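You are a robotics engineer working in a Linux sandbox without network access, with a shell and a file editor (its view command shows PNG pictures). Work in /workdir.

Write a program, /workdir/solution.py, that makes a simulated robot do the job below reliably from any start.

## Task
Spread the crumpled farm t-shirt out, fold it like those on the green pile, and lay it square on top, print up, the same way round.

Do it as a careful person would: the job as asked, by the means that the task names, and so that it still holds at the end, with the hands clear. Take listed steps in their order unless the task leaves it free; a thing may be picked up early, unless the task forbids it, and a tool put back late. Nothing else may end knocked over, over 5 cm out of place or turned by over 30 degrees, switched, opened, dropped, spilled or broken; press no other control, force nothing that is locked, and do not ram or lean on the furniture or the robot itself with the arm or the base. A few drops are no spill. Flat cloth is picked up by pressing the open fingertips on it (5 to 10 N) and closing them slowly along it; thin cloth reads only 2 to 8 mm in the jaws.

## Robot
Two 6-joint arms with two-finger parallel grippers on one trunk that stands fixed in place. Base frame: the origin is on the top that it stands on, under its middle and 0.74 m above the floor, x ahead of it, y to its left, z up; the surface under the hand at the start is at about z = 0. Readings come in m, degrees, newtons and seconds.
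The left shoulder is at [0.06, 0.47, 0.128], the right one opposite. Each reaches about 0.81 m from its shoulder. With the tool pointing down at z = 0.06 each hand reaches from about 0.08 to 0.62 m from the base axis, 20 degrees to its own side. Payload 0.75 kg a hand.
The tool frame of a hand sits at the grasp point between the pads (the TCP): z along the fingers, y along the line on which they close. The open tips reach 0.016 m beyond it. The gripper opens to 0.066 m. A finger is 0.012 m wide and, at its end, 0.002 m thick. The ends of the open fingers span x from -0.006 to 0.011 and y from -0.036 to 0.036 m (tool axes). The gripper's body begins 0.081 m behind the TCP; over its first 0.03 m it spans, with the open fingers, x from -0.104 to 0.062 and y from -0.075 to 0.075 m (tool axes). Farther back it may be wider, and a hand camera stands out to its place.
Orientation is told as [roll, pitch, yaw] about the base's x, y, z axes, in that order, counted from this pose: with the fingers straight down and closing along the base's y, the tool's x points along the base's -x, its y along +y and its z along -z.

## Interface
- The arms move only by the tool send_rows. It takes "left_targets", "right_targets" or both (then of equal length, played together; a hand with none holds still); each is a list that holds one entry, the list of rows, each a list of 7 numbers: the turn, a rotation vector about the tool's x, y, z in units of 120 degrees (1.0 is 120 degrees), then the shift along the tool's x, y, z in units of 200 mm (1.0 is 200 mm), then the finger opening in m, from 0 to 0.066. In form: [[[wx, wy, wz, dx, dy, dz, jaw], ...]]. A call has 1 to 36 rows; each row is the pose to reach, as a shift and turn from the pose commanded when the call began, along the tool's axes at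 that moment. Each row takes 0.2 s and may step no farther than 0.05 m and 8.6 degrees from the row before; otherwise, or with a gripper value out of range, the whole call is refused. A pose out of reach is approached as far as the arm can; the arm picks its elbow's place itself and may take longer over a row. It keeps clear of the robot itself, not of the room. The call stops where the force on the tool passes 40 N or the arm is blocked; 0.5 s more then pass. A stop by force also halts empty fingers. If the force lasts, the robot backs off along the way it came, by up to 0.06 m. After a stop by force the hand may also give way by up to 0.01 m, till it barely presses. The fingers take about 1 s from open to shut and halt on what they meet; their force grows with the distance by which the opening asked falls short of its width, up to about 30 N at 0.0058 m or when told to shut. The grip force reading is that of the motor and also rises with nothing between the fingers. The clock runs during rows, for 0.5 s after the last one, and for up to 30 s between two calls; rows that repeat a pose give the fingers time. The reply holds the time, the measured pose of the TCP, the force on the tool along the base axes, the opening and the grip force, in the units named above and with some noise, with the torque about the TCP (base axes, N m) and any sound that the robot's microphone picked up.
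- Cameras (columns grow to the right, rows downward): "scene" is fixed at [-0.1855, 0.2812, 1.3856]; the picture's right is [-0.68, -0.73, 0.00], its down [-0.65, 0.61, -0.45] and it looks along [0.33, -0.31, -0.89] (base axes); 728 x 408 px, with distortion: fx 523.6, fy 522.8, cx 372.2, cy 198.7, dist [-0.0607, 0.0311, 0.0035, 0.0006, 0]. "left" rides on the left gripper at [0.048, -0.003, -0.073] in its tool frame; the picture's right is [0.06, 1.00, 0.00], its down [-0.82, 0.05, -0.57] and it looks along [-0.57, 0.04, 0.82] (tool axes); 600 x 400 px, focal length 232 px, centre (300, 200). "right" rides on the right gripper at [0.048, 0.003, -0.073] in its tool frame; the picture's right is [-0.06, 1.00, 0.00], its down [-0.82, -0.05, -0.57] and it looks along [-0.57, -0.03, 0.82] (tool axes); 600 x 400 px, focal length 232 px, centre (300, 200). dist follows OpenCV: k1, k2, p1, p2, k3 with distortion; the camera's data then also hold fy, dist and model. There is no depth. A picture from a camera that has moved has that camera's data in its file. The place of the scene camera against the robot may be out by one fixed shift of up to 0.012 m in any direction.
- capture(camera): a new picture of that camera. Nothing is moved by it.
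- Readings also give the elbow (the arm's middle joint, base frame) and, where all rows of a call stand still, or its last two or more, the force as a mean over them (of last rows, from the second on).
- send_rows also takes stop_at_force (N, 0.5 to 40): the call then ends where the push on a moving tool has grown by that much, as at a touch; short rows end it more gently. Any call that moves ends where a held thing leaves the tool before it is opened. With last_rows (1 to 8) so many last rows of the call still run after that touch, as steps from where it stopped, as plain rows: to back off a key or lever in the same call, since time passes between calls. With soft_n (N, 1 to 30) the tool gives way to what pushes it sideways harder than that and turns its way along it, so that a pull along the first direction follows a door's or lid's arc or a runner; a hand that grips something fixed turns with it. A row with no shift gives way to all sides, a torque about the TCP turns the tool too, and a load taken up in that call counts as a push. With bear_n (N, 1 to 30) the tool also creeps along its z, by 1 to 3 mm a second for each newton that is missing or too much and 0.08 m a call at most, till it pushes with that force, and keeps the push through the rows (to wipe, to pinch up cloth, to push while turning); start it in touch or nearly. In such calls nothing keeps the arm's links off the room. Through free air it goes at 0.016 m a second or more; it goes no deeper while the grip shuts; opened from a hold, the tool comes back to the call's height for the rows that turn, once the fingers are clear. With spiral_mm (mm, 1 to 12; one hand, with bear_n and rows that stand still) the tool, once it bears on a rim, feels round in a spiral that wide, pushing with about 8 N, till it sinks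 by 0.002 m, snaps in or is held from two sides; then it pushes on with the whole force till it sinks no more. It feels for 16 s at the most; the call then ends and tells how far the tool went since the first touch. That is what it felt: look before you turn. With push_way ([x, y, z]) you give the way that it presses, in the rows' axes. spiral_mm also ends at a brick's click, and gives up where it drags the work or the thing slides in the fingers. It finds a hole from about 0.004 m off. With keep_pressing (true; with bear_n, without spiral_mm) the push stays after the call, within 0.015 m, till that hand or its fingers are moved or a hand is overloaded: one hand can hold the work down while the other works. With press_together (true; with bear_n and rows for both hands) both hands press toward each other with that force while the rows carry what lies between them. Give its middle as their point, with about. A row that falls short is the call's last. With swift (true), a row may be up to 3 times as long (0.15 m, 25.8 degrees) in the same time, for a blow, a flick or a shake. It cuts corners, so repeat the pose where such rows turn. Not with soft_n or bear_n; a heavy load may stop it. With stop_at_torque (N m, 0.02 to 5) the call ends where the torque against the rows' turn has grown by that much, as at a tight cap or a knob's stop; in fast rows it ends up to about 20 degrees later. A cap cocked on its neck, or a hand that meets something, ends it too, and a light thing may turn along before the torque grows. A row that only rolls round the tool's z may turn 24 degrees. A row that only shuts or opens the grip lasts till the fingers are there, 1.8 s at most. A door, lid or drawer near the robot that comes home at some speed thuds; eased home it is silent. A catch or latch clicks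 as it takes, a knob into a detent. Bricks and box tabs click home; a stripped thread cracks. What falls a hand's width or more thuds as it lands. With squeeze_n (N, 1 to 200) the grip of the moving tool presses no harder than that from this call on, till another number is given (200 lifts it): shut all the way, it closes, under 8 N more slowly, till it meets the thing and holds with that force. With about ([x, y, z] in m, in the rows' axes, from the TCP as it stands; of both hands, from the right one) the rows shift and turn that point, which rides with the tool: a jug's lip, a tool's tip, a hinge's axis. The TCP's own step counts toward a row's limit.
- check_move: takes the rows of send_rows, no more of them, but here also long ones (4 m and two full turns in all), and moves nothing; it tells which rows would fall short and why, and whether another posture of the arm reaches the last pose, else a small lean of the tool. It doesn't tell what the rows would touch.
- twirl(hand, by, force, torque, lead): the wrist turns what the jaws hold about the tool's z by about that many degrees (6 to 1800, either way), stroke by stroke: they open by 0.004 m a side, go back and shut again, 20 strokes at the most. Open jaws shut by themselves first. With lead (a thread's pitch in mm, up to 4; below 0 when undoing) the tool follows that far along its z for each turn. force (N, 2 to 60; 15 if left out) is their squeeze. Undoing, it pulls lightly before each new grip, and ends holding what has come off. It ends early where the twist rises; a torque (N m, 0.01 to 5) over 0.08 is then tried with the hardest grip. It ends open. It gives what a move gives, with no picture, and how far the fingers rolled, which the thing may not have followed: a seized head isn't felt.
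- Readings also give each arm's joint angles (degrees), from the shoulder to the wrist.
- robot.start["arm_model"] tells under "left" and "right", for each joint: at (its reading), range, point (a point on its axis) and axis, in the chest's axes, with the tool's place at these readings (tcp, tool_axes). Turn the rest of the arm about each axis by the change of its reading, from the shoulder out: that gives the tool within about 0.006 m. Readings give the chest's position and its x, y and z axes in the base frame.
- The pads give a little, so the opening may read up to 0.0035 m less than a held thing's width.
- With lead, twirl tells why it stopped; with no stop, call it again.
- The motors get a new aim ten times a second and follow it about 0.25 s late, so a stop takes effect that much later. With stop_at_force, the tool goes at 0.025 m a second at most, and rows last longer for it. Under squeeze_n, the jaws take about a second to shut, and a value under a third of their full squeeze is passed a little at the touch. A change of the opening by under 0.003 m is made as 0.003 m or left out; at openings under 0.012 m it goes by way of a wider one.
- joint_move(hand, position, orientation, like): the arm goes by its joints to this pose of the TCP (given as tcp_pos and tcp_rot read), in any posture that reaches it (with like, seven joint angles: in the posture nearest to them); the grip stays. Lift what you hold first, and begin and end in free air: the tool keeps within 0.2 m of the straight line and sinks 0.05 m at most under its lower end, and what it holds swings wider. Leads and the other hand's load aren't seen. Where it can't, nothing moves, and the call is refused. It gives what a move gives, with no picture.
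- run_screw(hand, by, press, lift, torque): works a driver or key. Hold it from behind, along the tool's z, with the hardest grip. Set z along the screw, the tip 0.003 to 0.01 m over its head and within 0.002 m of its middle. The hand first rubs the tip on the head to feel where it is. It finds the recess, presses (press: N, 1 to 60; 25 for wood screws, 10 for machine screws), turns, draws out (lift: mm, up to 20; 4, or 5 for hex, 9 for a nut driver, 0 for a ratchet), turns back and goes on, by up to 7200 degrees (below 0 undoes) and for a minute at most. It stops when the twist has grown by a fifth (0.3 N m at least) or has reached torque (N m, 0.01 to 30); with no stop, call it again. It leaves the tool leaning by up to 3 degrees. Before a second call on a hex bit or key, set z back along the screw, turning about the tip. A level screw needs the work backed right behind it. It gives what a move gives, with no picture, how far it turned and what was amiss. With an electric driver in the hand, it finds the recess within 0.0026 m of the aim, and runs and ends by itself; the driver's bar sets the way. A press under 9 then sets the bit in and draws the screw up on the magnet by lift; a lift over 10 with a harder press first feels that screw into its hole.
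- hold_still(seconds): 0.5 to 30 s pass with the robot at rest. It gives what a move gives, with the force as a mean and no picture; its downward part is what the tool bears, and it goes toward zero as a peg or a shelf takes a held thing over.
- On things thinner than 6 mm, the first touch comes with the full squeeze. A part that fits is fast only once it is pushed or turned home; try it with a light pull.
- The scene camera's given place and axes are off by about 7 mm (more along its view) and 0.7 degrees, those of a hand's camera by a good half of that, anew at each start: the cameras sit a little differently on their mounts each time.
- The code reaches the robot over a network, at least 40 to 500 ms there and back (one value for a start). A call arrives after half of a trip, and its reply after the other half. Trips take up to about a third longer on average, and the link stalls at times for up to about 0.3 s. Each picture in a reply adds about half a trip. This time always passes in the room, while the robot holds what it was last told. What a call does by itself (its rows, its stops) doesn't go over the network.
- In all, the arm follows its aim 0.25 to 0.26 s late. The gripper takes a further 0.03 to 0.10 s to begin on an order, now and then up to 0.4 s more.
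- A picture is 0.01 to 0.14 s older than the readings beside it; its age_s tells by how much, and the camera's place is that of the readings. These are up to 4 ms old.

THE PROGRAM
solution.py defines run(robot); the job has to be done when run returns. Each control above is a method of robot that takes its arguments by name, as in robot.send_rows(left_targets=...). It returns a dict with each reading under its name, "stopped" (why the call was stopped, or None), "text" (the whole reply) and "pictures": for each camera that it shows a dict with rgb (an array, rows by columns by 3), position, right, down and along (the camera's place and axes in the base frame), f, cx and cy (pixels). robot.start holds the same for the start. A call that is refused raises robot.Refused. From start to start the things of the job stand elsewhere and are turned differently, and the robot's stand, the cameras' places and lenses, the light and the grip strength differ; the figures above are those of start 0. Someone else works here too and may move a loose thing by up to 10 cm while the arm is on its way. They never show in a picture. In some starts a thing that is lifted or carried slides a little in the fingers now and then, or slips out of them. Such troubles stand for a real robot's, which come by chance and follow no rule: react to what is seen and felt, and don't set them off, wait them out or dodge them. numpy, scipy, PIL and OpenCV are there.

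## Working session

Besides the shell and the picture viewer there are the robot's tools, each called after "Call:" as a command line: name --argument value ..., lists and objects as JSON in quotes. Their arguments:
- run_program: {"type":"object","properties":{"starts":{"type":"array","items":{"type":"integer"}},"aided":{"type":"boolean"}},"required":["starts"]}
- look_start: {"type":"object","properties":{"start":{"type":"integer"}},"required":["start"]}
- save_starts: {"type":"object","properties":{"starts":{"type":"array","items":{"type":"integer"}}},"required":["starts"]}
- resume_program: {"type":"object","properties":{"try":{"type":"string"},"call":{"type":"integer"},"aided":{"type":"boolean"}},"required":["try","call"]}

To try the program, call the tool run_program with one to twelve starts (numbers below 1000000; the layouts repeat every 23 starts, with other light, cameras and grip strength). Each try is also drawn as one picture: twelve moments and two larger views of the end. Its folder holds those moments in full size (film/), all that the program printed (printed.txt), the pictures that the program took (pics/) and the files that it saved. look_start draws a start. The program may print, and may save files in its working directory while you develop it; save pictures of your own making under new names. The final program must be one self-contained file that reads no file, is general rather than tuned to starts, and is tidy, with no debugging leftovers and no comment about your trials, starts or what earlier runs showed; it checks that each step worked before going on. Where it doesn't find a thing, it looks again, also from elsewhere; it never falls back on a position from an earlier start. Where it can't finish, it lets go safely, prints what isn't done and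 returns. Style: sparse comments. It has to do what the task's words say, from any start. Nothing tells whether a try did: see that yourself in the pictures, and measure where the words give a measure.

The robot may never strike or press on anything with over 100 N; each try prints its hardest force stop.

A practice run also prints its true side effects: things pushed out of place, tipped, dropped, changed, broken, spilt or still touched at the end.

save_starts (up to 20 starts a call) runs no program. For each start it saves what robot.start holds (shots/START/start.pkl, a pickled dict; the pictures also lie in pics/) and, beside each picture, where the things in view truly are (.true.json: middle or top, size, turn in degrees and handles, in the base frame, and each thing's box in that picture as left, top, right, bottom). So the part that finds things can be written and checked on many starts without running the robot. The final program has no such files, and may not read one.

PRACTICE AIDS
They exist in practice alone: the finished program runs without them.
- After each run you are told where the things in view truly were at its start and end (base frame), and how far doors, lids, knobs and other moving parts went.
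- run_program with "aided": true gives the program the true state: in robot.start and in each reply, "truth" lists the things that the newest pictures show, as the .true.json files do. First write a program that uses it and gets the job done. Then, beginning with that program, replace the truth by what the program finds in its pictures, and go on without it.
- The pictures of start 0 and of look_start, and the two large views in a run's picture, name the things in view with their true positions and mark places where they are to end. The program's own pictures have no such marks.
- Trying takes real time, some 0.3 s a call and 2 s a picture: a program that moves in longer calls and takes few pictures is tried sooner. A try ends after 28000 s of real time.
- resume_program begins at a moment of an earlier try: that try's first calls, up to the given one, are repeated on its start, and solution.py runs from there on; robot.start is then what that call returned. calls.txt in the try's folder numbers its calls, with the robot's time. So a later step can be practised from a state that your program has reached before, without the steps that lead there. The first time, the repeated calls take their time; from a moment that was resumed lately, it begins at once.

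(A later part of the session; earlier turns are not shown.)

```bash
cd /workdir && cat dev/e8.py
```

```text
MID = 0.14
HALF = 0.088
LOOP = 0.024
SIDE_OF = {"left": 1, "right": -1}

def shirt_mask(W, z=0.004):
    W.look(z)
    m = W.view.cloth & ~W.pile
    lab, n = ndimage.label(grown(grown(m, -0.003), 0.003))
    return lab == 1 + np.argmax(np.bincount(lab.ravel())[1:])

def mark(W, name, extra=(), lines=()):
    snap(W.view, name, [], list(lines) + [np.array([t[0], t[0] + 0.04 * t[1]]) for t in extra])

def boxline(f, half):
    return f.table(np.array([[1, 1], [1, -1], [-1, -1], [-1, 1], [1, 1]]) * half)

def tip_grip(W, h, t, inset=0.013, opening=0.045, yaw=None, slack=45):
    yaw = heading(t[1]) if yaw is None else yaw
    for s in (slack, 90):
        g = W.grip(h, t[0] + inset * t[1], [yaw, yaw + 180], s, opening)
        if g.room > 0.002: break
    g.inward = t[1]
    return g

def edge_grip(W, h, edge, inward, yaws, bite=0.017, opening=0.036, slack=0, dip=0):
    return W.grip(h, edge + (bite - opening / 2) * inward, yaws, slack, opening, opening / 2 * inward, dip * inward)

def pinch_sides(W, edges, yaw, thick=0.0, **k):
    A = W.arms
    inward = unit(edges["left"] - edges["right"])
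    yaws = [heading(inward) - 90 + yaw]
    r = W.pinch(edge_grip(W, "right", edges["right"], inward, yaws, **k), thick)
    if length(edges["left"] - edges["right"]) < 0.25:
        p = A.aim["right"]
        A.go({"right": pose(p[:2] - 0.005 * inward, p[2] + 0.004, lean=max(p[LEAN], 28))})
    return length(W.pinch(edge_grip(W, "left", edges["left"], -inward, yaws, **k), thick) - r)

def pair(x, d, y=MID):
    return {h: np.array([x, y + s * d / 2]) for h, s in SIDE_OF.items()}

def both(W, places, z, **k):
    return {h: W.at(h, places[h], z, **{n: v[h] if isinstance(v, dict) else v for n, v in k.items()}) for h in HANDS}

def stretch_lay(W, tl, tr, d, top):
    A = W.arms
    W.pinch(tip_grip(W, "right", tr)); W.pinch(tip_grip(W, "left", tl))
    yaw = {"left": np.clip(A.aim["left"][YAW], -110, 20), "right": np.clip(A.aim["right"][YAW], 40, 130)}
    A.go({h: W.drawn_back(h, 0.12) for h in HANDS}, both(W, pair(0.25, d, 0.14), 0.39, lean=20, yaw=yaw))
    while d < top:
        d += 0.02
        A.go(both(W, pair(0.25, d, 0.14), 0.39))
        F = (A.now["right_force"][1] - A.now["left_force"][1]) / 2
        if F > 5.2:
            d -= 0.02
            break
    log(f"   STRETCH d={d:.3f}")
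    A.go(both(W, pair(0.16, d, 0.14), 0.39), {"left": pose(), "rows": 4}, *W.lay(pair(0.16, d, 0.14), pair(0.46, d, 0.14), 0.28), step=0.033)
    W.let_go(HANDS); W.park()

def hem_lay(W, cl, cr):
    A = W.arms
    up = -left_of(unit(cl - cr))
    pinch_sides(W, {"left": cl + 0.014 * up, "right": cr + 0.014 * up}, 180, slack=8)
    d, x0, x1 = V["d"], 0.065, W.wall - 0.112
    half = {"left": -90, "right": 90}
    A.go({h: pose(z=0.12) for h in HANDS}, both(W, pair(0.25, d - 0.02), 0.475, lean=20, side=0, yaw=half))
    A.go(both(W, pair(x0, d), 0.475), {"left": pose(), "rows": 4}, step=0.033)
    log("   HEMGAP", round(A.measured("left")[1] - A.measured("right")[1], 3), (A.now["right_force"][1] - A.now["left_force"][1]) / 2)
    A.go(*W.lay(pair(x0, d), pair(x1, d), 0.41, yaw={h: ([0.87, 1], [half[h], 0.1 * half[h]]) for h in HANDS}), step=0.11, swift=True)
    W.let_go(HANDS, 0.03, {h: [0, 0.02 * s] for h, s in SIDE_OF.items()}); W.park()

def draw_out(W, g):
    A = W.arms
    W.pinch(g)
    a, b = np.array([0.35, 0.52]), np.array([0.35, -0.02])
    legs = W.lay({"left": a}, {"left": b}, 0.48, lean={"left": ([0, 1], [50, 0])})
    A.go({"left": W.drawn_back("left", 0.15)}, {"left": W.at("left", (0.33, 0.33), 0.45, lean=30, yaw=-40)}, {"left": W.at("left", a, 0.58, lean=60)}, {"left": pose(), "rows": 5}, *legs, step=0.042)
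    W.let_go(["left"]); W.park()
    T = tips(shirt_mask(W))
    tr, tl = min(T, key=lambda t: length(t[0] - b)), max(T, key=lambda t: length(t[0] - b))
    mark(W, "line", [tl, tr])
    stretch_lay(W, tl, tr, min(length(tl[0] - tr[0]) - 0.01, 0.48), 0.53)

def spread(W):
    shapes = FoldedShapes()
    for k in range(5):
        try:
            m = shirt_mask(W); T = tips(m); ring = outline(m)
            frame, fit = fit_flat(m, range(160, 201, 10))
            q, C, clear = shapes.fit(m)
            log("state", round(fit, 2), round(frame.angle), round(q, 2), clear, (W.view.orange & m).sum())
            first = lobes(m)
            if fit > 0.77 and abs(wrap(frame.angle - 180)) < 20:
                mark(W, "flat", [], [frame.table(np.vstack([SHIRT, SHIRT[:1]]))])
                if (W.view.orange & m).sum() < 30 or k < 99: return frame
                first = [min(T, key=lambda t: length(t[0] - frame.table(CORNERS[3])))]
            elif q > 0.82:
                near = [min(T, key=lambda t: length(t[0] - c)) for c in C]
                err = np.array([length(t[0] - c) for t, c in zip(near, C)])
                edge = np.linspace(near[0][0], near[1][0], 9)
                straight = cKDTree(ring).query(edge)[0].max() < 0.025 and 0.26 < length(edge[0] - edge[-1]) < 0.35
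                log("err", np.round(err, 3), straight)
                two = HEM if clear[HEM].all() and err[HEM].max() < 0.04 and straight else SLEEVES if clear[SLEEVES].all() and err[SLEEVES].max() < 0.07 else None
                if two:
                    tl, tr = sorted([near[i] for i in two], key=lambda t: -t[0][1])
                    mark(W, "laid", [tl, tr], shapes.parts)
                    hem_lay(W, tl[0], tr[0]) if two is HEM else stretch_lay(W, tl, tr, 0.43, 0.465)
                    continue
                first = [near[i] for i in (2, 3, 0, 1) if clear[i] and err[i] < 0.03] + first
            t = next(t for t in first if tip_grip(W, "left", t).room > 0)
            mark(W, "heap", [t])
            draw_out(W, tip_grip(W, "left", t))
        except Trouble as e:
            log("trouble", e)
            W.let_go(HANDS); W.park()

def outermost(frame, m, side, u0, u1, slant=0.0):
    uv = frame.own(outline(m)); uv = uv[(uv[:, 0] > u0) & (uv[:, 0] < u1)]
    return uv[(side * uv[:, 1] + slant * uv[:, 0]).argmax()]

def safely(W, f, *a, **k):
    try:
        f(W, *a, **k)
        return True
    except Trouble as e:
        log("trouble", e); W.let_go(HANDS); W.park()

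def free_edges(W):
    """Points of the cloth's outline that border on bare table."""
    labels, n = ndimage.label(grown(grown(W.view.cloth & ~W.pile, -0.003), 0.003))
    ring = np.vstack([outline(labels == i) for i in 1 + np.flatnonzero(np.bincount(labels.ravel())[1:] > 150)])
    c, r = np.round(to_cell(ring)).astype(int).T
    return ring[~grown(W.view.dark | ~W.view.seen | W.pile, 0.008)[r, c]]

def follow(frame, before, points, side):
    """The frame, moved along with the half of the outline that is not being folded."""
    kept = frame.own(before)
    tree = cKDTree(kept[side * kept[:, 1] < 0.06])
    q = [*frame.table([0.25, 0]), frame.angle]
    def moved(q): return Frame(q[:2] - 0.25 * direction(q[2]), q[2])
    for scale in (0.015, 0.004):
        uv = moved(q).own(points)
        use = side * uv[:, 1] < 0.045
        weight = np.interp(uv[use, 0], [0.1, 0.3], [0.5, 1])
        q = optimize.least_squares(lambda q: weight * tree.query(moved(q).own(points[use]))[0], q, x_scale=[0.01, 0.01, 2], loss="cauchy", f_scale=scale).x
    return moved(q)

def edge_at(frame, points, side, u0, u1):
    uv = frame.own(points) * [1, side]
    v = uv[(uv[:, 0] > u0) & (uv[:, 0] < u1) & (uv[:, 1] > 0.04), 1]
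    return np.median(v) if len(v) > 4 else np.nan

def profile(name, frame, points, side):
    log("   PROFILE", name, side, frame.origin.round(3), round(frame.angle, 1), ' '.join('%4.0f' % (1000 * edge_at(frame, points, side, u - 0.015, u + 0.015)) for u in (0.03, 0.1, 0.17, 0.22, 0.27, 0.32, 0.37)))

def carry_over(W, g, end):
    A, h = W.arms, "left"
    W.pinch(g)
    way, reach = unit(end - g.xy), length(end - g.xy)
    out = outward(h, g.xy + W.shift[h])
    first = g.pose[LEAN] * out + g.pose[SIDE] * left_of(out)
    legs = []
    for a in np.radians(np.arange(30, 181, 30)):
        t = (1 - np.cos(a)) / 2
        legs.append({h: W.at(h, g.xy + t * reach * way, 0.02 + 0.014 * t + 0.38 * reach * np.sin(a), toward=(1 - t) * first - t * 40 * way)})
    A.go(*legs, step=0.03)
    W.check([h])
    return way

def guide(frame):
    return [frame.table([[0, -HALF], [0.43, -HALF], [0.43, HALF], [0, HALF], [0, -HALF]])]

def fold_sleeve(W, frame, side, m):
    A, h, out = W.arms, "left", side * frame.across
    uv = outermost(frame, m, side, 0.27, 0.37)
    log("   sleeve", side, uv.round(3))
    if abs(uv[1]) < HALF + 0.02: return
    g = tip_grip(W, h, (frame.table(uv), -out), inset=0.009, opening=0.034, slack=16)
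    carry_over(W, g, frame.table([uv[0] + 0.012, side * (2 * HALF - abs(uv[1]) + 0.009 + LOOP + 0.012)]))
    for k in range(4):
        W.look(0.007); points = free_edges(W)
        now = follow(frame, outline(m), points, side)
        profile("held", now, points, side); mark(W, "held", [], guide(now))
        more = edge_at(now, points, side, 0.27, 0.38) - HALF
        if not more > 0.003 or k == 3: break
        A.go({h: pose(A.aim[h][:2] - min(1.8 * more, 0.06) * out)}, step=0.02)
    W.let_go([h], 0.026, {h: -0.016 * out}); W.park([h])

def fold_hem(W, frame, side, m):
    h, out = "left", side * frame.across
    uv = outermost(frame, m, side, -0.03, 0.08, -0.6)
    log("   hem", side, uv.round(3))
    if abs(uv[1]) < HALF + 0.012: return
    g = edge_grip(W, h, frame.table(uv) - 0.012 * out, frame.along, [frame.angle - 270], slack=24)
    carry_over(W, g, frame.table([0.02, side * (2 * HALF - 0.156 + 0.012 + 0.006)]))
    W.let_go([h], 0.026, {h: -0.016 * out}); W.park([h])

def fold_rest(W, frame, side, m):
    h, out = "left", side * frame.across
    uv = outermost(frame, m, side, -0.03, 0.42)
    if abs(uv[1]) < HALF + 0.025: return True
    log("   rest", side, uv.round(3))
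    g = tip_grip(W, h, (frame.table(uv), -out), inset=0.009, opening=0.034, slack=16)
    carry_over(W, g, frame.table([uv[0], side * (2 * HALF - abs(uv[1]) + 0.009)]))
    W.let_go([h], 0.026, {h: -0.016 * out}); W.park([h])

def side_folds(W, frame):
    m = shirt_mask(W, 0.007)
    for side in (1, -1):
        for f in ((fold_hem, fold_sleeve) if V["hem_first"] else (fold_sleeve, fold_hem)) + (fold_rest,):
            try:
                if f(W, frame, side, m): continue
            except Trouble as e:
                log("trouble", e); W.let_go(["left"]); W.park(["left"])
            before, m = outline(m), shirt_mask(W, 0.007)
            frame = follow(frame, before, outline(m), side)
            profile(f.__name__, frame, outline(m), side); mark(W, "fold", [], guide(frame))
    profile("strip", frame, outline(m), 1)
    return frame

def side_edges(m, box, u):
    uv = box.own(outline(m)); band = uv[abs(uv[:, 0] - u) < 0.008]
    return {h: box.table([u, np.median(band[s * band[:, 1] > 0, 1])]) for h, s in SIDE_OF.items()}

def find_pile(W):
    return fit_box(View(W.view.pic, 0.02).cloth & View(W.view.pic, 0.031).cloth & W.pile)

def half_fold(W):
    A = W.arms
    m = shirt_mask(W, 0.007); box, half = fit_box(m)
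    pile, size = find_pile(W)
    uv = box.own(outline(m)); neck = uv[:, 0].min()
    hem = np.percentile(uv[(abs(uv[:, 1]) < 0.06) & (uv[:, 0] > 0), 0], 70)
    log("STRIP", box.origin.round(3), round(box.angle, 1), (2 * half).round(3), neck.round(3), hem.round(3))
    GAP, OVER = 0.042, 0.035
    hem = np.clip(pile.origin[0] + size[0] + 0.215 - box.origin[0], hem - 0.07, hem - 0.015)
    edges = side_edges(m, box, neck + GAP)
    def line(u, d, v=0): return {h: box.table([u, v + s * d / 2]) for h, s in SIDE_OF.items()}
    goal = line(hem + OVER - GAP, 0.16)
    A.go(both(W, goal, 0.11, yaw=box.angle, lean=30, side=0, jaw=0.036), both(W, goal, 0.075))
    for h in HANDS: W.sight(h, goal[h])
    there = dict(W.shift)
    A.go({h: pose(z=0.12) for h in HANDS}, {"left": W.at("left", edges["left"] + [0.08, 0.14], 0.15, yaw=-100, lean=0), "right": W.at("right", edges["right"] + [0.05, -0.02], 0.13, yaw=100, lean=10)})
    d = pinch_sides(W, edges, 180, 0.006, bite=0.018, slack=8, dip=4) + 0.012
    turn = {h: box.angle - 90 * s for h, s in SIDE_OF.items()}
    def raised(places, z, **k):
        leg = both(W, places, z, **k)
        for h in HANDS: leg[h][2] += 0.04 * length(leg[h][:2] - SHOULDER[h][:2])
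        return leg
    first = raised(line(neck + GAP + 0.015, d), 0.06, lean=28)
    W.shift = {h: (W.shift[h] + there[h]) / 2 for h in HANDS}
    top = hem - 0.225
    A.go(first, raised(line(top, d), 0.235, yaw=turn, lean=30, side=0), step=0.03)
    W.check(HANDS)
    W.look(0.007); uv = box.own(free_edges(W)); mid = uv[(abs(uv[:, 1]) < 0.05) & (uv[:, 0] > hem - 0.07), 0]
    sides = [s * edge_at(box, box.table(uv), s, hem - 0.065, hem - 0.015) for s in (1, -1)]
    log("LIFTED", round(hem, 3), len(mid), np.round(np.percentile(mid, 70), 3) if len(mid) else None, np.round(sides, 3))
    if len(mid) > 12: hem = np.percentile(mid, 70)
    v = np.clip(np.nan_to_num(np.mean(sides)), -0.025, 0.025)
    mark(W, "lifted", [], [boxline(box, half), box.table([[hem, v - 0.1], [hem, v + 0.1]])])
    W.shift = there
    end = hem + OVER - GAP
    legs = W.lay(line(top, d), line(end, d, v), 0.25, 0.045, yaw={h: ([0.15, 0.97], [turn[h], box.angle]) for h in HANDS})[1:]
    A.go(*legs[:-1], step=0.025)
    for h in HANDS: legs[-1][h][:3] += W.lag(h).clip(-0.012, 0.012) * [1, 1, 0.5]
    A.go(legs[-1], step=0.02)
    W.look(0.02); mark(W, "over", [], [box.table([[hem, v - 0.1], [hem, v + 0.1]])])
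    W.let_go(HANDS, 0.03, {h: 0.022 * s * box.across for h, s in SIDE_OF.items()}); W.park()
    m = shirt_mask(W, 0.012); box, half = fit_box(m)
    log("PACKET", box.origin.round(3), round(box.angle, 1), (2 * half).round(3))
    mark(W, "half", [], [boxline(box, half)])

def logo(W, z, near, reach=0.075):
    found = View(W.view.pic, z).orange & (length(GRID - near) < reach)
    return GRID[found].mean(0) if found.sum() > 40 else None

def transfer(W):
    A = W.arms
    m = shirt_mask(W, 0.012); box, half = fit_box(m)
    pile, size = find_pile(W)
    log("PILE", pile.origin.round(3), round(pile.angle, 1), (2 * size).round(3))
    spot = logo(W, 0.022, box.origin)
    spot = None if spot is None else box.own(spot)
    u = V["from_fold"] - half[0]
    edges = side_edges(m, box, u)
    v = box.own((edges["left"] + edges["right"]) / 2)[1]
    d = pinch_sides(W, edges, 0, 0.016, bite=0.022, opening=0.038, slack=8, dip=V["dip"]) + 0.01
    for h in HANDS: A.picture(h)
    fix = np.zeros(2)
    def held(f, z, **k):
        return both(W, {h: f.table([u, v + s * d / 2]) + fix for h, s in SIDE_OF.items()}, z, yaw=f.angle, side=0, **k)
    def seen(name, f, z):
        W.look(z); mark(W, name, [], [boxline(pile, size), boxline(f, half)])
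        now = None if spot is None else logo(W, z, f.table(spot), 0.065)
        off = np.zeros(2) if now is None else now - f.table(spot)
        log("   SEEN", name, off.round(3), [W.lag(h).round(3) for h in HANDS])
        return off
    ahead = max(box.own(pile.origin)[0] * -1, size[0] + half[0] + 0.025)
    start = Frame(pile.table([min(ahead, W.wall - 0.03 - half[0] - pile.origin[0]), 0]), pile.angle)
    z, lean = V["slide_z"], {"left": 42, "right": 15}
    mid = Frame((box.origin + start.origin) / 2, pile.angle)
    mid = Frame(mid.table([u, 0]) - u * direction(pile.angle + V["trail"]), pile.angle + V["trail"])
    A.go(held(box, z, lean=28), held(mid, z + 0.003, lean=30), held(start, z + 0.006, lean=lean), step=0.022)
    W.check(HANDS)
    seen("slid", start, 0.022)
    def on(short): return Frame(pile.table([short, 0]), pile.angle)
    high = V["high"]
    A.go(held(on(size[0] + half[0] + 0.01), high), held(on(0.11), high, lean={"left": 42, "right": 0}), step=0.02)
    fix[1] -= 0.7 * seen("mid", on(0.11), 0.062)[1]
    A.go(held(on(0.03), 0.082, lean={"left": 42, "right": -14}), step=0.02)
    fix -= seen("short", on(0.03), 0.062).clip(-0.025, 0.025)
    last = held(on(0), 0.066, lean={"left": 42, "right": -18})
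    for h in HANDS: last[h][2] += W.lag(h)[2].clip(0, 0.015)
    A.go(last, step=0.015)
    seen("there", on(0), 0.062)
    for h in HANDS: A.picture(h)
    W.let_go(HANDS, 0.03, {"left": 0.02 * pile.across, "right": -0.012 * pile.across})
    A.go({h: pose(z=0.16) for h in HANDS}, anyway=True); W.park()
    seen("done", on(0), 0.055)

V = {}
def run(robot):
    robot = Spy(robot)
    W = Worker(robot); A = W.arms
    pm = [m for m in W.view.pieces() if GRID[m][:, 1].mean() < -0.1][0]
    W.pile = grown(pm, 0.006)
    k = variant(robot)
    V.update(d=(0.305, 0.325)[k % 2], hem_first=k // 2 % 2, from_fold=(0.02, 0.04)[k // 6], dip=(14, 22)[k % 2], trail=(0, 0, 30)[k % 3], slide_z=(0.036, 0.055)[k // 3 % 2], high=(0.095, 0.115)[k // 4 % 2])
    log("variant", k, V)
    frame = spread(W)
    if frame:
        side_folds(W, frame)
        (safely(W, half_fold) or safely(W, half_fold)) and (safely(W, transfer) or safely(W, transfer))
```

```bash
cd /workdir && ls runs/013_start13/ runs/013_start13/pics | head -100; cat runs/013_start13/log.txt | cut -c1-260 | tail -90
```

```text
runs/013_start13/:
calls.txt
film
film.png
log.txt
pics
printed.txt
recs.json
s01_heap.jpg
s02_line.jpg
s03_laid.jpg
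s04_laid.jpg
s05_flat.jpg
s06_held.jpg
s07_fold.jpg
s08_fold.jpg
s09_held.jpg
s10_fold.jpg
s11_fold.jpg
s12_lifted.jpg
s13_over.jpg
s14_half.jpg
s15_slid.jpg
s16_mid.jpg
s17_short.jpg
s18_there.jpg
solution.py

runs/013_start13/pics:
000_left.json
000_left.png
000_right.json
000_right.png
000_scene.json
000_scene.png
001_scene.json
001_scene.png
002_scene.json
002_scene.png
004_left.json
004_left.png
015_scene.json
015_scene.png
017_right.json
017_right.png
022_left.json
022_left.png
038_scene.json
038_scene.png
040_right.json
040_right.png
045_right.json
045_right.png
051_left.json
051_left.png
061_scene.json
061_scene.png
063_right.json
063_right.png
069_left.json
069_left.png
079_scene.json
079_scene.png
080_scene.json
080_scene.png
082_left.json
082_left.png
087_scene.json
087_scene.png
090_scene.json
090_scene.png
092_left.json
092_left.png
099_scene.json
099_scene.png
101_left.json
101_left.png
106_scene.json
106_scene.png
109_scene.json
109_scene.png
111_left.json
111_left.png
118_scene.json
118_scene.png
119_scene.json
119_scene.png
121_left.json
121_left.png
122_right.json
122_right.png
126_right.json
126_right.png
131_left.json
131_left.png
136_scene.json
136_scene.png
139_scene.json
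139_scene.png
142_scene.json
#80 send_rows t=187.8 wall=1078 stop=None [] | l p=[0.179, 0.3763, 0.0543] r=[0.8, 15.6, -93.1] F=[-0.4, -0.7, 0.4] w=0.0326 g=0.0 
#81 pic left t=None ([[0.512, 0.28, 0.002], [0.469, 0.104, 0.025], [0.16, 0.157, 0.031], [0.178, 0.376, 0.007]], [0.078, 0.149, 0.002], 0.7, 0.039)
   sight left [-0.01 -0.01] [-0.006 -0.01 ] 0.99 447.0
#82 send_rows t=189.2 wall=1080 stop=None [] | l p=[0.1812, 0.3669, 0.0176] r=[1.6, 15.6, -93.4] F=[0.7, -0.4, 2.3] w=0.0322 g=0.2 
#83 send_rows t=191.2 wall=1092 stop=None ['bear_n', 'push_way', 'squeeze_n'] | l p=[0.1826, 0.3669, 0.0173] r=[1.9, 15.8, -93.7] F=[1.4, -0.1, 8.7] w=0.0022 g=26.3 
#84 send_rows t=194.7 wall=1114 stop=None [] | l p=[0.1463, 0.1242, 0.0314] r=[2.7, 40.5, -92.8] F=[0.7, 4.2, 0.8] w=0.0022 g=26.3 
#85 pic scene t=None ([[0.447, 0.282, 0.002], [0.468, 0.107, 0.025], [0.162, 0.146, 0.016], [0.146, 0.134, 0.028]], [0.078, 0.148, 0.002], 0.49, 0.049)
   PROFILE held -1 [0.509 0.139] 176.4  114  124   78   78   82  nan   90
#86 send_rows t=197.0 wall=1131 stop=None [] | l p=[0.1437, 0.1023, 0.0611] r=[3.8, 41.4, -91.5] F=[-0.3, -0.9, -3.0] w=0.0263 g=0.1 
#87 send_rows t=201.0 wall=1139 stop=None [] | l p=[0.2559, 0.5481, 0.1942] r=[-0.8, 0.7, 20.0] F=[-2.4, -0.2, -1.7] w=0.0263 g=0.0 
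#88 pic scene t=None ([[0.447, 0.282, 0.002], [0.468, 0.107, 0.025], [0.164, 0.147, 0.02], [0.154, 0.097, 0.028]], [0.078, 0.148, 0.002], 0.49, 0.038)
   PROFILE fold_sleeve -1 [0.511 0.139] 176.5  113  125   79   79   82   88   91
   hem -1 [ 0.055 -0.148]
   grip left [0.465, 0.278, 0.018, -93.543, 0.0, 0.0, 0.0] 0.036
#89 send_rows t=205.0 wall=1144 stop=None [] | l p=[0.4371, 0.2604, 0.0633] r=[0.3, -0.3, -92.9] F=[0.8, -0.2, 0.8] w=0.0352 g=0.1 
#90 pic left t=None ([[0.447, 0.282, 0.002], [0.468, 0.107, 0.025], [0.164, 0.147, 0.02], [0.154, 0.097, 0.028]], [0.078, 0.148, 0.002], 0.49, 0.038)
   sight left [-0.016 -0.02 ] [-0.002  0.006] 0.99 715.0
#91 send_rows t=206.3 wall=1147 stop=None [] | l p=[0.4458, 0.2614, 0.0259] r=[0.3, -0.3, -93.4] F=[-0.7, -1.5, 2.3] w=0.0352 g=0.0 
#92 send_rows t=209.6 wall=1166 stop=None ['bear_n', 'push_way', 'squeeze_n'] | l p=[0.436, 0.2641, 0.0178] r=[1.4, -0.6, -93.2] F=[5.8, -1.8, 7.6] w=0.0041 g=5.5 
#93 send_rows t=211.9 wall=1181 stop=None [] | l p=[0.4634, 0.1679, 0.0286] r=[0.6, 29.7, -93.6] F=[-3.8, 4.5, 1.6] w=0.0041 g=4.9 
#94 send_rows t=213.9 wall=1195 stop=None [] | l p=[0.4573, 0.146, 0.0544] r=[1.4, 30.4, -92.9] F=[-0.9, -0.6, -2.2] w=0.0263 g=0.0 
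#95 send_rows t=218.4 wall=1203 stop=None [] | l p=[0.2556, 0.5473, 0.1879] r=[-0.8, 0.9, 19.5] F=[0.2, -0.2, -2.1] w=0.0263 g=0.1 
#96 pic scene t=None ([[0.451, 0.193, 0.033], [0.468, 0.108, 0.025], [0.165, 0.148, 0.021], [0.156, 0.097, 0.028]], [0.078, 0.148, 0.002], 0.44, 0.039)
   PROFILE fold_hem -1 [0.51  0.139] 176.6   71   75   78   80   83   89   92
   PROFILE strip 1 [0.51  0.139] 176.6   58   75   88   89   86   83   74
#97 pic scene t=None ([[0.451, 0.193, 0.033], [0.468, 0.108, 0.025], [0.165, 0.148, 0.021], [0.156, 0.097, 0.028]], [0.078, 0.148, 0.002], 0.44, 0.039)
STRIP [0.293 0.15 ] -6.7 [0.417 0.167] -0.213 0.21
#98 send_rows t=223.0 wall=1209 stop=None [] | l p=[0.4419, 0.196, 0.0718] r=[-20.6, -23.1, -2.6] F=[-0.4, 0.4, 2.9] w=0.0355 g=0.0 | r p=[0.4426, 0.0246, 0.0718] r=[34.4, -24.9, -14.5] F=[-0.7, -2.0, 0.8] w=0.0363 g=0.0 
#99 pic left t=None ([[0.451, 0.193, 0.033], [0.468, 0.108, 0.025], [0.165, 0.148, 0.021], [0.156, 0.097, 0.028]], [0.078, 0.148, 0.002], 0.44, 0.039)
   sight left [-0.018 -0.014] [ 0.012 -0.002] 0.97 1073.0
#100 pic right t=None ([[0.451, 0.193, 0.033], [0.468, 0.108, 0.025], [0.165, 0.148, 0.021], [0.156, 0.097, 0.028]], [0.078, 0.148, 0.002], 0.44, 0.039)
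   sight right [-0.016 -0.02 ] [ 0.008 -0.002] 0.98 388.0
#101 send_rows t=227.6 wall=1213 stop=None [] | l p=[0.1962, 0.3757, 0.1434] r=[-4.4, -11.3, -99.4] F=[1.8, -2.4, 0.5] w=0.0355 g=0.0 | r p=[0.1628, 0.047, 0.1229] r=[-9.4, -6.0, 100.2] F=[-2.3, -6.1, -0.6] w=0.0363 g=0.0 
   grip right [0.113, 0.093, 0.018, 173.281, 4.404, 11.858, 0.0] 0.019
#102 send_rows t=230.4 wall=1215 stop=None [] | r p=[0.1132, 0.069, 0.0615] r=[-3.5, -11.1, 173.0] F=[0.3, 0.3, 2.2] w=0.0363 g=0.1 
#103 pic right t=None ([[0.451, 0.193, 0.033], [0.468, 0.108, 0.025], [0.165, 0.148, 0.021], [0.156, 0.097, 0.028]], [0.078, 0.148, 0.002], 0.44, 0.039)
   sight right [-0.008 -0.022] [-0.004 -0.002] 0.98 1035.0
#104 send_rows t=231.8 wall=1219 stop=None [] | r p=[0.1047, 0.0683, 0.0251] r=[-3.3, -11.1, 173.1] F=[0.0, 0.3, 2.1] w=0.0363 g=0.0 
#105 send_rows t=235.5 wall=1239 stop=None ['bear_n', 'push_way', 'squeeze_n'] | r p=[0.1064, 0.0851, 0.0252] r=[-3.5, -11.2, 173.7] F=[-0.4, -7.9, 7.4] w=0.0033 g=26.4 
#106 send_rows t=236.7 wall=1248 stop=None [] | r p=[0.1065, 0.0839, 0.0245] r=[-19.4, -23.5, 177.3] F=[2.0, 4.0, 4.9] w=0.0033 g=26.2 
   grip left [0.132, 0.252, 0.018, -186.719, 3.696, -1.529, 0.0] 0.038
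#107 send_rows t=239.8 wall=1275 stop=None [] | l p=[0.118, 0.2382, 0.0638] r=[4.0, 0.6, 173.9] F=[0.2, 0.3, 1.6] w=0.0355 g=0.2 
#108 pic left t=None ([[0.45, 0.193, 0.033], [0.467, 0.108, 0.026], [0.162, 0.149, 0.022], [0.153, 0.098, 0.026]], [0.075, 0.147, 0.002], 0.43, 0.038)
   sight left [-0.006 -0.016] [-0.014  0.   ] 0.98 892.0
#109 send_rows t=241.1 wall=1287 stop=None [] | l p=[0.1134, 0.2362, 0.0266] r=[4.0, 0.8, 173.3] F=[0.2, -1.1, 1.0] w=0.0355 g=0.0 
#110 send_rows t=244.7 wall=1318 stop=None ['bear_n', 'push_way', 'squeeze_n'] | l p=[0.1123, 0.2196, 0.0172] r=[4.3, 0.7, 173.5] F=[0.8, 2.8, 5.6] w=0.0037 g=26.5 
#111 send_rows t=248.7 wall=1353 stop=None [] | l p=[0.2281, 0.2118, 0.2394] r=[27.5, -26.9, -104.2] F=[-1.7, 1.4, -1.4] w=0.0033 g=25.7 | r p=[0.228, 0.0697, 0.2392] r=[-7.5, -31.0, 86.3] F=[1.7, 7.9, 2.2] w=0.003 g=25.4 
#112 pic scene t=None ([[0.413, 0.199, 0.033], [0.436, 0.114, 0.025], [0.324, 0.086, 0.097], [0.305, 0.188, 0.119]], [0.192, 0.134, 0.214], 0.27, 0.243)
LIFTED 0.178 130 0.173 [ 0.085 -0.05 ]
#113 send_rows t=252.8 wall=1390 stop=None [] | l p=[0.4404, 0.2025, 0.062] r=[-16.9, -29.7, -3.0] F=[-2.4, 1.9, 0.3] w=0.0033 g=25.9 | r p=[0.4359, 0.0547, 0.0581] r=[28.5, -16.1, -9.6] F=[-4.1, -6.5, -0.2] w=0.003 g=26.2 
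#114 send_rows t=253.8 wall=1405 stop=None [] | l p=[0.4582, 0.1991, 0.0445] r=[-16.4, -29.2, -2.8] F=[-3.5, 2.2, 0.4] w=0.0033 g=26.5 | r p=[0.4433, 0.0602, 0.0405] r=[28.8, -16.0, -10.1] F=[-4.3, -6.6, -0.3] w=0.003 g=26.3 
#115 pic scene t=None ([[0.43, 0.197, 0.011], [0.441, 0.124, 0.016], [0.359, 0.1, 0.014], [0.393, 0.203, 0.018]], [0.469, 0.117, 0.002], 0.25, 0.048)
#116 send_rows t=256.2 wall=1422 stop=None [] | l p=[0.4575, 0.2255, 0.0735] r=[-14.9, -29.2, -2.8] F=[0.2, -0.7, -2.4] w=0.0296 g=0.1 | r p=[0.4391, 0.0348, 0.0633] r=[27.9, -15.6, -10.3] F=[0.3, 0.2, -2.8] w=0.0303 g=0.2 
#117 send_rows t=259.6 wall=1428 stop=None [] | l p=[0.2564, 0.5489, 0.1931] r=[-1.0, 0.4, 20.2] F=[-1.9, -1.3, -1.7] w=0.0296 g=0.1 | r p=[0.3094, -0.4509, 0.1929] r=[-0.1, 0.9, 4.6] F=[-0.6, 0.7, -1.7] w=0.0303 g=0.1 
#118 pic scene t=None ([[0.428, 0.2, 0.017], [0.442, 0.122, 0.016], [0.359, 0.1, 0.014], [0.391, 0.205, 0.02]], [0.469, 0.116, 0.002], 0.26, 0.048)
PACKET [0.384 0.156] -6.4 [0.204 0.196]
#119 pic scene t=None ([[0.428, 0.2, 0.017], [0.442, 0.122, 0.016], [0.359, 0.1, 0.014], [0.391, 0.205, 0.02]], [0.469, 0.116, 0.002], 0.26, 0.048)
PILE [ 0.146 -0.223] -0.4 [0.218 0.181]
   grip right [0.312, 0.068, 0.018, -6.14, 20.784, 7.214, 0.0] 0.059
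#120 send_rows t=263.4 wall=1434 stop=None [] | r p=[0.3079, 0.0382, 0.0698] r=[20.1, -0.3, -6.1] F=[-2.3, -5.5, 1.0] w=0.0392 g=0.1 
#121 pic right t=None ([[0.428, 0.2, 0.017], [0.442, 0.122, 0.016], [0.359, 0.1, 0.014], [0.391, 0.205, 0.02]], [0.469, 0.116, 0.002], 0.26, 0.048)
   sight right [-0.008 -0.022] [0.006 0.004] 0.98 963.0
#122 send_rows t=264.8 wall=1438 stop=None [] | r p=[0.3136, 0.0502, 0.0363] r=[21.1, -0.5, -6.8] F=[0.8, 0.3, 0.7] w=0.0392 g=0.0 
#123 send_rows t=268.4 wall=1469 stop=None ['bear_n', 'push_way', 'squeeze_n'] | r p=[0.3188, 0.0677, 0.0215] r=[21.8, -0.6, -6.2] F=[-0.8, -6.4, 7.0] w=0.0067 g=13.2 
#124 send_rows t=269.3 wall=1476 stop=None [] | r p=[0.3175, 0.0666, 0.0195] r=[28.5, -2.6, -7.3] F=[3.7, 4.8, 4.4] w=0.0067 g=13.6 
   grip left [0.332, 0.255, 0.018, -6.14, 9.294, -20.338, 0.0] 0.027
#125 send_rows t=272.3 wall=1499 stop=None [] | l p=[0.317, 0.2415, 0.0743] r=[-22.1, 4.1, -6.5] F=[-1.2, -0.4, 1.3] w=0.0389 g=0.0 
#126 pic left t=None ([[0.425, 0.2, 0.017], [0.441, 0.117, 0.016], [0.36, 0.101, 0.013], [0.387, 0.204, 0.02]], [0.468, 0.109, 0.002], 0.26, 0.048)
   sight left [-0.006 -0.016] [-0.008 -0.012] 0.9 848.0
#127 send_rows t=273.6 wall=1510 stop=None [] | l p=[0.322, 0.2313, 0.0387] r=[-22.0, 3.9, -6.8] F=[1.4, 0.0, 2.0] w=0.0389 g=0.1 
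#128 send_rows t=277.3 wall=1545 stop=None ['bear_n', 'push_way', 'squeeze_n'] | l p=[0.3205, 0.2117, 0.0214] r=[-22.3, 4.3, -7.2] F=[-2.0, 2.6, 7.1] w=0.0037 g=26.2 
#129 pic left t=None ([[0.421, 0.203, 0.019], [0.441, 0.119, 0.016], [0.36, 0.101, 0.013], [0.384, 0.206, 0.02]], [0.467, 0.113, 0.003], 0.25, 0.041)
#130 pic right t=None ([[0.421, 0.203, 0.019], [0.441, 0.119, 0.016], [0.36, 0.101, 0.013], [0.384, 0.206, 0.02]], [0.467, 0.113, 0.003], 0.25, 0.041)
#131 send_rows t=282.8 wall=1601 stop=None [] | l p=[0.2992, -0.1662, 0.0513] r=[-38.8, -14.4, 4.4] F=[-2.1, 6.2, -0.7] w=0.0033 g=25.9 | r p=[0.3215, -0.3217, 0.0569] r=[7.2, -13.0, -1.0] F=[4.0, 2.5, -0.3] w=0.0063 g=12.2 
#132 pic scene t=None ([[0.403, -0.168, 0.017], [0.435, -0.248, 0.015], [0.362, -0.285, 0.025], [0.364, -0.147, 0.01]], [0.463, -0.25, 0.004], 0.27, 0.071)
   SEEN slid [-0.006 -0.011] [array([ 0.008, -0.007,  0.01 ]), array([-0.004, -0.001,  0.004])]
#133 send_rows t=285.5 wall=1636 stop=None [] | l p=[0.1752, -0.1705, 0.0714] r=[-39.5, -8.0, 2.1] F=[1.6, -7.4, -1.8] w=0.0033 g=26.0 | r p=[0.1955, -0.3236, 0.0906] r=[-6.7, 4.9, -0.5] F=[-1.0, -2.4, -0.8] w=0.0063 g=12.2 
#134 pic scene t=None ([[0.31, -0.214, 0.016], [0.311, -0.292, 0.008], [0.238, -0.308, 0.04], [0.269, -0.152, 0.018]], [0.334, -0.27, 0.014], 0.25, 0.098)
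   SEEN mid [0. 0.] [array([ 0.005, -0.002,  0.024]), array([-0.004,  0.002,  0.004])]
#135 send_rows t=287.4 wall=1672 stop=None [] | l p=[0.1008, -0.1697, 0.0632] r=[-40.2, -3.7, 0.9] F=[1.3, -7.6, 0.8] w=0.0033 g=25.8 | r p=[0.1187, -0.3198, 0.0781] r=[-16.8, 4.9, -1.0] F=[2.1, 1.4, 2.4] w=0.0063 g=12.3 
#136 pic scene t=None ([[0.243, -0.213, 0.028], [0.244, -0.291, 0.015], [0.165, -0.305, 0.034], [0.217, -0.162, 0.034]], [0.261, -0.266, 0.022], 0.25, 0.084)
   SEEN short [0. 0.] [array([-0.   , -0.002,  0.019]), array([-0.007, -0.002,  0.004])]
#137 send_rows t=289.0 wall=1695 stop=None [] | l p=[0.0732, -0.1699, 0.0621] r=[-40.5, -2.1, 0.6] F=[1.3, -6.3, 0.2] w=0.0033 g=25.9 | r p=[0.0933, -0.3197, 0.0699] r=[-17.5, 0.9, -1.2] F=[7.8, -1.4, 16.4] w=0.0059 g=12.2 
#138 pic scene t=None ([[0.218, -0.213, 0.035], [0.219, -0.289, 0.021], [0.143, -0.306, 0.03], [0.189, -0.166, 0.034]], [0.235, -0.264, 0.031], 0.26, 0.075)
   SEEN there [0. 0.] [array([-0.003, -0.002,  0.019]), array([-0.012, -0.002,  0.   ])]
#139 pic left t=None ([[0.217, -0.213, 0.035], [0.218, -0.289, 0.021], [0.142, -0.306, 0.03], [0.189, -0.166, 0.034]], [0.235, -0.264, 0.031], 0.26, 0.075)
#140 pic right t=None ([[0.217, -0.213, 0.035], [0.218, -0.289, 0.021], [0.142, -0.306, 0.03], [0.189, -0.166, 0.034]], [0.235, -0.264, 0.031], 0.26, 0.075)
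#141 send_rows t=292.3 wall=1743 stop=stopped in row 7 (right hand): the arm was blocked (upper arm on something outside); the commanded pose is now the measured one [] | l p=[0.0662, -0.1437, 0.0974] r=[-40.6, -1.3, 0.2] F=[-0.1, 1.6, 1.3] w=0.03 g=0.1 | r p=
trouble stopped in row 7 (right hand): the arm was blocked (upper arm on something outside); the commanded pose is now the measured one
#142 send_rows t=294.1 wall=1749 stop=stopped in row 3 (right hand): the arm was blocked (upper arm on something outside); the commanded pose is now the measured one [] | l p=[0.0654, -0.1267, 0.1381] r=[-39.9, -1.1, 0.4] F=[-0.6, 3.6, 1.2] w=0.04 g=0.1 | r p=
```

View /workdir/start0/pics/000_scene.png

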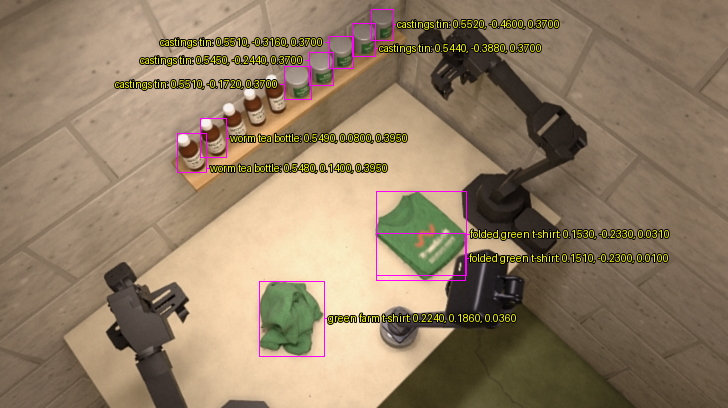

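```bash
cd /workdir && python3 sheet.py v/a.jpg 5 372 40,640,200,700 runs/013_start13/s0[5-9]*.jpg runs/013_start13/s1[0-4]*.jpg && cat sheet.py util.py setvar.py /tmp/t1.py dev/fake.py /tmp/corners.py
```

```text
import sys, glob, cv2, numpy as np, re
from mont import mont
# sheet.py out cols width crop(r0,r1,c0,c1 or -) files...
out,cols,w,crop=sys.argv[1:5]; ims=[]
for f in sys.argv[5:]:
    im=cv2.imread(f)
    if im is None: im=np.zeros((660,940,3),np.uint8)
    if crop!='-':
        r0,r1,c0,c1=map(int,crop.split(',')); im=im[r0:r1,c0:c1]
    h=int(im.shape[0]*int(w)/im.shape[1]); im=cv2.resize(im,(int(w),h),interpolation=cv2.INTER_AREA)
    m=re.search(r'start(\d+)',f); cv2.putText(im,(m.group(1) if m else '')+' '+f.split('/')[-1][:-4],(3,14),0,0.5,(0,0,160),1); ims.append(im)
mont(ims,out,int(cols),int(w))
import pickle, json, numpy as np, cv2
def project(p, P):
    P=np.asarray(P,float); d=P-np.asarray(p['position'])
    z=d@np.asarray(p['along']); x=d@np.asarray(p['right'])/z; y=d@np.asarray(p['down'])/z
    if 'dist' in p:
        k1,k2,p1,p2,k3=p['dist']; r=x*x+y*y; g=1+k1*r+k2*r*r+k3*r**3
        x,y=x*g+2*p1*x*y+p2*(r+2*x*x), y*g+p1*(r+2*y*y)+2*p2*x*y
    return np.stack([p['f']*x+p['cx'],p.get('fy',p['f'])*y+p['cy']],-1)
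def top(p,z=0,x0=-0.15,x1=0.7,y0=-0.7,y1=0.7,res=0.001,grid=True):
    xs=np.arange(x1,x0,-res); ys=np.arange(y1,y0,-res)
    X,Y=np.meshgrid(xs,ys,indexing='ij')
    uv=project(p,np.stack([X,Y,np.full_like(X,z)],-1)).astype(np.float32)
    im=cv2.remap(p['rgb'][:,:,::-1].copy(),uv[...,0],uv[...,1],cv2.INTER_CUBIC)
    if grid:
        for x in np.arange(np.ceil(x0*10)/10,x1,0.1):
            r=int((x1-x)/res); im[min(r,len(im)-1),::4]=(255,0,0); cv2.putText(im,f'{x:.1f}',(0,r),0,0.45,(0,255,255),1)
        for y in np.arange(np.ceil(y0*10)/10,y1,0.1):
            c=int((y1-y)/res); im[::4,min(c,im.shape[1]-1)]=(255,0,0); cv2.putText(im,f'{y:.1f}',(c,12),0,0.45,(0,255,255),1)
    return im
def load(png):
    p=json.load(open(png[:-4]+'.json')); p={k:(np.array(v) if isinstance(v,list) else v) for k,v in p.items()}
    p['rgb']=cv2.imread(png)[:,:,::-1].copy(); return p
def scenes(d):
    """(rec, png) for each scene capture of a run"""
    import glob
    recs=[r for r in json.load(open(d+'/recs.json')) if r['cam']=='scene']
    pngs=sorted(glob.glob(d+'/pics/*_scene.png'))
    return list(zip(recs,pngs[len(pngs)-len(recs):]))
import sys,pickle,re
T=[pickle.load(open(f'/workdir/shots/{s}/start.pkl','rb'))['left_tcp_pos'] for s in sys.argv[1:]]
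s=open('dev/dbg.py').read().split('\n_STARTS')[0]
s+=f'\n_STARTS = {T}\ndef variant(robot):\n    return int(length(np.array(_STARTS) - robot.start["left_tcp_pos"]).argmin())\n\n'
open('dev/dbg.py','w').write(s)
import sys,glob; sys.path.insert(0,'/workdir/dev'); sys.path.insert(0,'/workdir')
from fake import *
import util,time
def pics(d):
    return {r['n']:util.load(p) for r,p in util.scenes('/workdir/runs/'+d)}
def moved(p,dx,dy):
    q=dict(p); q['position']=p['position']+[dx,dy,0]; return q
P=pics('012_start5')
f=Fake(5); f.cur=P[1]
W=S.Worker(f); W.pile=S.grown([m for m in W.view.pieces() if S.GRID[m][:, 1].mean() < -0.1][0],0.006); print(W.wall)
def stage(name,pic,fn):
    f.cur=pic; t=time.time(); c=f.r['clock']; print('==',name)
    try: fn()
    except S.Trouble as e: print('TROUBLE',e); W.park()
    print('   cpu',round(time.time()-t,1),'robot',round(f.r['clock']-c,1))
def hem():
    T=S.tips(S.shirt_mask(W)); n=[min(T,key=lambda t:S.length(t[0]-c))[0] for c in ([0.15,0.3],[0.15,0])]; print(n); S.hem_lay(W,*n)
S.V.update(d=0.325)
stage('hem',P[41],hem)
fr=S.Frame([0.53,0.15],180)
for c in (0,1):
    S.V['hem_first']=c; f.pics=[P[k] for k in ((57,65,65,65,65,65,65,65,65,73,81,81,81) if c==0 else (57,57,65,65,65,65,65,73,81,81,81,81))]; stage('sides',P[57],lambda:S.side_folds(W,fr))
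f.pics=[P[82],P[93],P[97],P[97]]; stage('half',f.cur,lambda:S.half_fold(W))
for ff,dip,trail,sz,hi in ((0.02,14,0,0.036,0.095),(0.04,22,30,0.055,0.115),(0.02,22,30,0.036,0.115)):
    S.V.update(from_fold=ff,dip=dip,trail=trail,slide_z=sz,high=hi); f.pics=[]
    stage('transfer',P[98],lambda:S.transfer(W))
# kinematic dry run: checks row limits and clearances, replays start pictures
import sys, os, pickle, numpy as np
sys.path.insert(0,'/workdir'); os.makedirs('/tmp/t',exist_ok=True); os.chdir('/tmp/t')
import solution as S
from scipy.spatial.transform import Rotation as Rot
class Fake:
    class Refused(Exception): pass
    def __init__(s,st,pics=None):
        import json
        s.start=pickle.load(open(f'/workdir/shots/{st}/start.pkl','rb')); s.start['truth']=json.load(open(f'/workdir/shots/{st}/pics/000_scene.true.json'))['things']
        s.r=dict(s.start); s.pics=pics or []; s.cur=s.start['pictures']['scene']; s.wall=0.6+[t for t in s.start['truth'] if t['name'].startswith('folded')][0]['centre'][0]-0.153
        s.P={h:(np.array(s.r[h+'_tcp_pos']),Rot.from_euler('xyz',s.r[h+'_tcp_rot'],degrees=True).as_matrix()@S.FINGERS_DOWN) for h in S.HANDS}
    def capture(s,camera):
        if camera=='scene' and s.pics: s.cur=s.pics.pop(0)
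        if camera=='scene': return {'pictures':{camera:s.cur}}
        p,R=s.P[camera]; import cv2
        pic=dict(position=p+R@[0.048,0,-0.073],right=R@[0,1.,0],down=R@[-0.82,0,-0.57],along=R@[-0.57,0,0.82],f=232.,cx=300.,cy=200.)
        u,v=np.meshgrid(np.arange(600),np.arange(400)); d=pic['along']+((u-300)/232)[...,None]*pic['right']+((v-200)/232)[...,None]*pic['down']
        P=pic['position']+d*((0.004-pic['position'][2])/np.minimum(d[...,2],-1e-3))[...,None]; uv=S.project(s.cur,P).clip(-9,9999).astype(np.float32)
        pic['rgb']=cv2.remap(s.cur['rgb'],uv[...,0],uv[...,1],1); return {'pictures':{camera:pic}}
    def par(s,h):
        a=S.Arms.__new__(S.Arms); a.now={h+'_tcp_pos':s.P[h][0],h+'_tcp_rot':Rot.from_matrix(s.P[h][1]@S.FINGERS_DOWN).as_euler('xyz',degrees=True),h+'_grip_width':0}
        return a.measured(h)
    def hold_still(s,seconds): return s.r
    def send_rows(s,**k):
        hs=[h for h in S.HANDS if h+'_targets' in k]; n=len(k[hs[0]+'_targets'][0]); assert n<=36
        P0=dict(s.P); worst=(9,); f=3 if k.get('swift') else 1; s.r=dict(s.r)
        for i in range(n):
            for h in hs:
                row=np.array(k[h+'_targets'][0][i]); p=P0[h][0]+P0[h][1]@row[3:6]*0.2; R=P0[h][1]@Rot.from_rotvec(row[:3]*np.radians(120)).as_matrix()
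                assert np.linalg.norm(p-s.P[h][0])<=0.05*f and np.degrees(Rot.from_matrix(s.P[h][1].T@R).magnitude())<=8.6*f,(i,h)
                s.P[h]=(p,R); s.r[h+'_grip_width']=max(row[6],0.002)
            for h in hs: worst=min(worst,(round(float(S.clearance(h,s.par(h),s.wall,s.par(S.OTHER[h]))),3),h,i,s.par(h).round(2).tolist()))
        for h in hs:
            s.r[h+'_tcp_pos']=s.P[h][0].round(4).tolist(); s.r[h+'_tcp_rot']=Rot.from_matrix(s.P[h][1]@S.FINGERS_DOWN).as_euler('xyz',degrees=True).round(1).tolist()
        s.r['clock']=round(s.r['clock']+0.2*n+0.8,1)
        if worst[0]<0.006 or os.environ.get('V'): print('t',s.r['clock'],'rows',n,'tight',worst)
        s.r['stopped']=None
        return s.r
import sys,re,ast,numpy as np
run=sys.argv[1]
for s in sys.argv[2:]:
    L=open(f'/workdir/runs/{run}_start{s}/log.txt').read().split('\n')
    def truth(i,step=-1):
        while ' pic scene ' not in L[i]: i+=step
        t=ast.literal_eval(L[i][L[i].index('('):]); return np.array(t[0]+[t[1]]),t[3]
    def frame(l):
        v=[float(x) for x in re.findall(r'-?\d+\.?\d*',l)]; a=np.radians(v[2]); return np.array(v[:2]),np.array([[np.cos(a),np.sin(a)],[-np.sin(a),np.cos(a)]]),v[3:5]
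    for i,l in enumerate(L):
        if l.startswith(('STRIP','LIFTED','PACKET')):
            if not l.startswith('LIFTED'): o,R,size=frame(l)
            C,top=truth(i); n=C[4]; uv=(C[:,:2]-o)@R.T
            print(s,l[:6],size if l[0]!='L' else '', ' '.join(f"{nm}({1000*u:.0f},{1000*v:.0f},{1000*z:.0f})" for nm,(u,v),z in zip(['h0','h1','s0','s1','n'],uv,C[:,2])),top)
```

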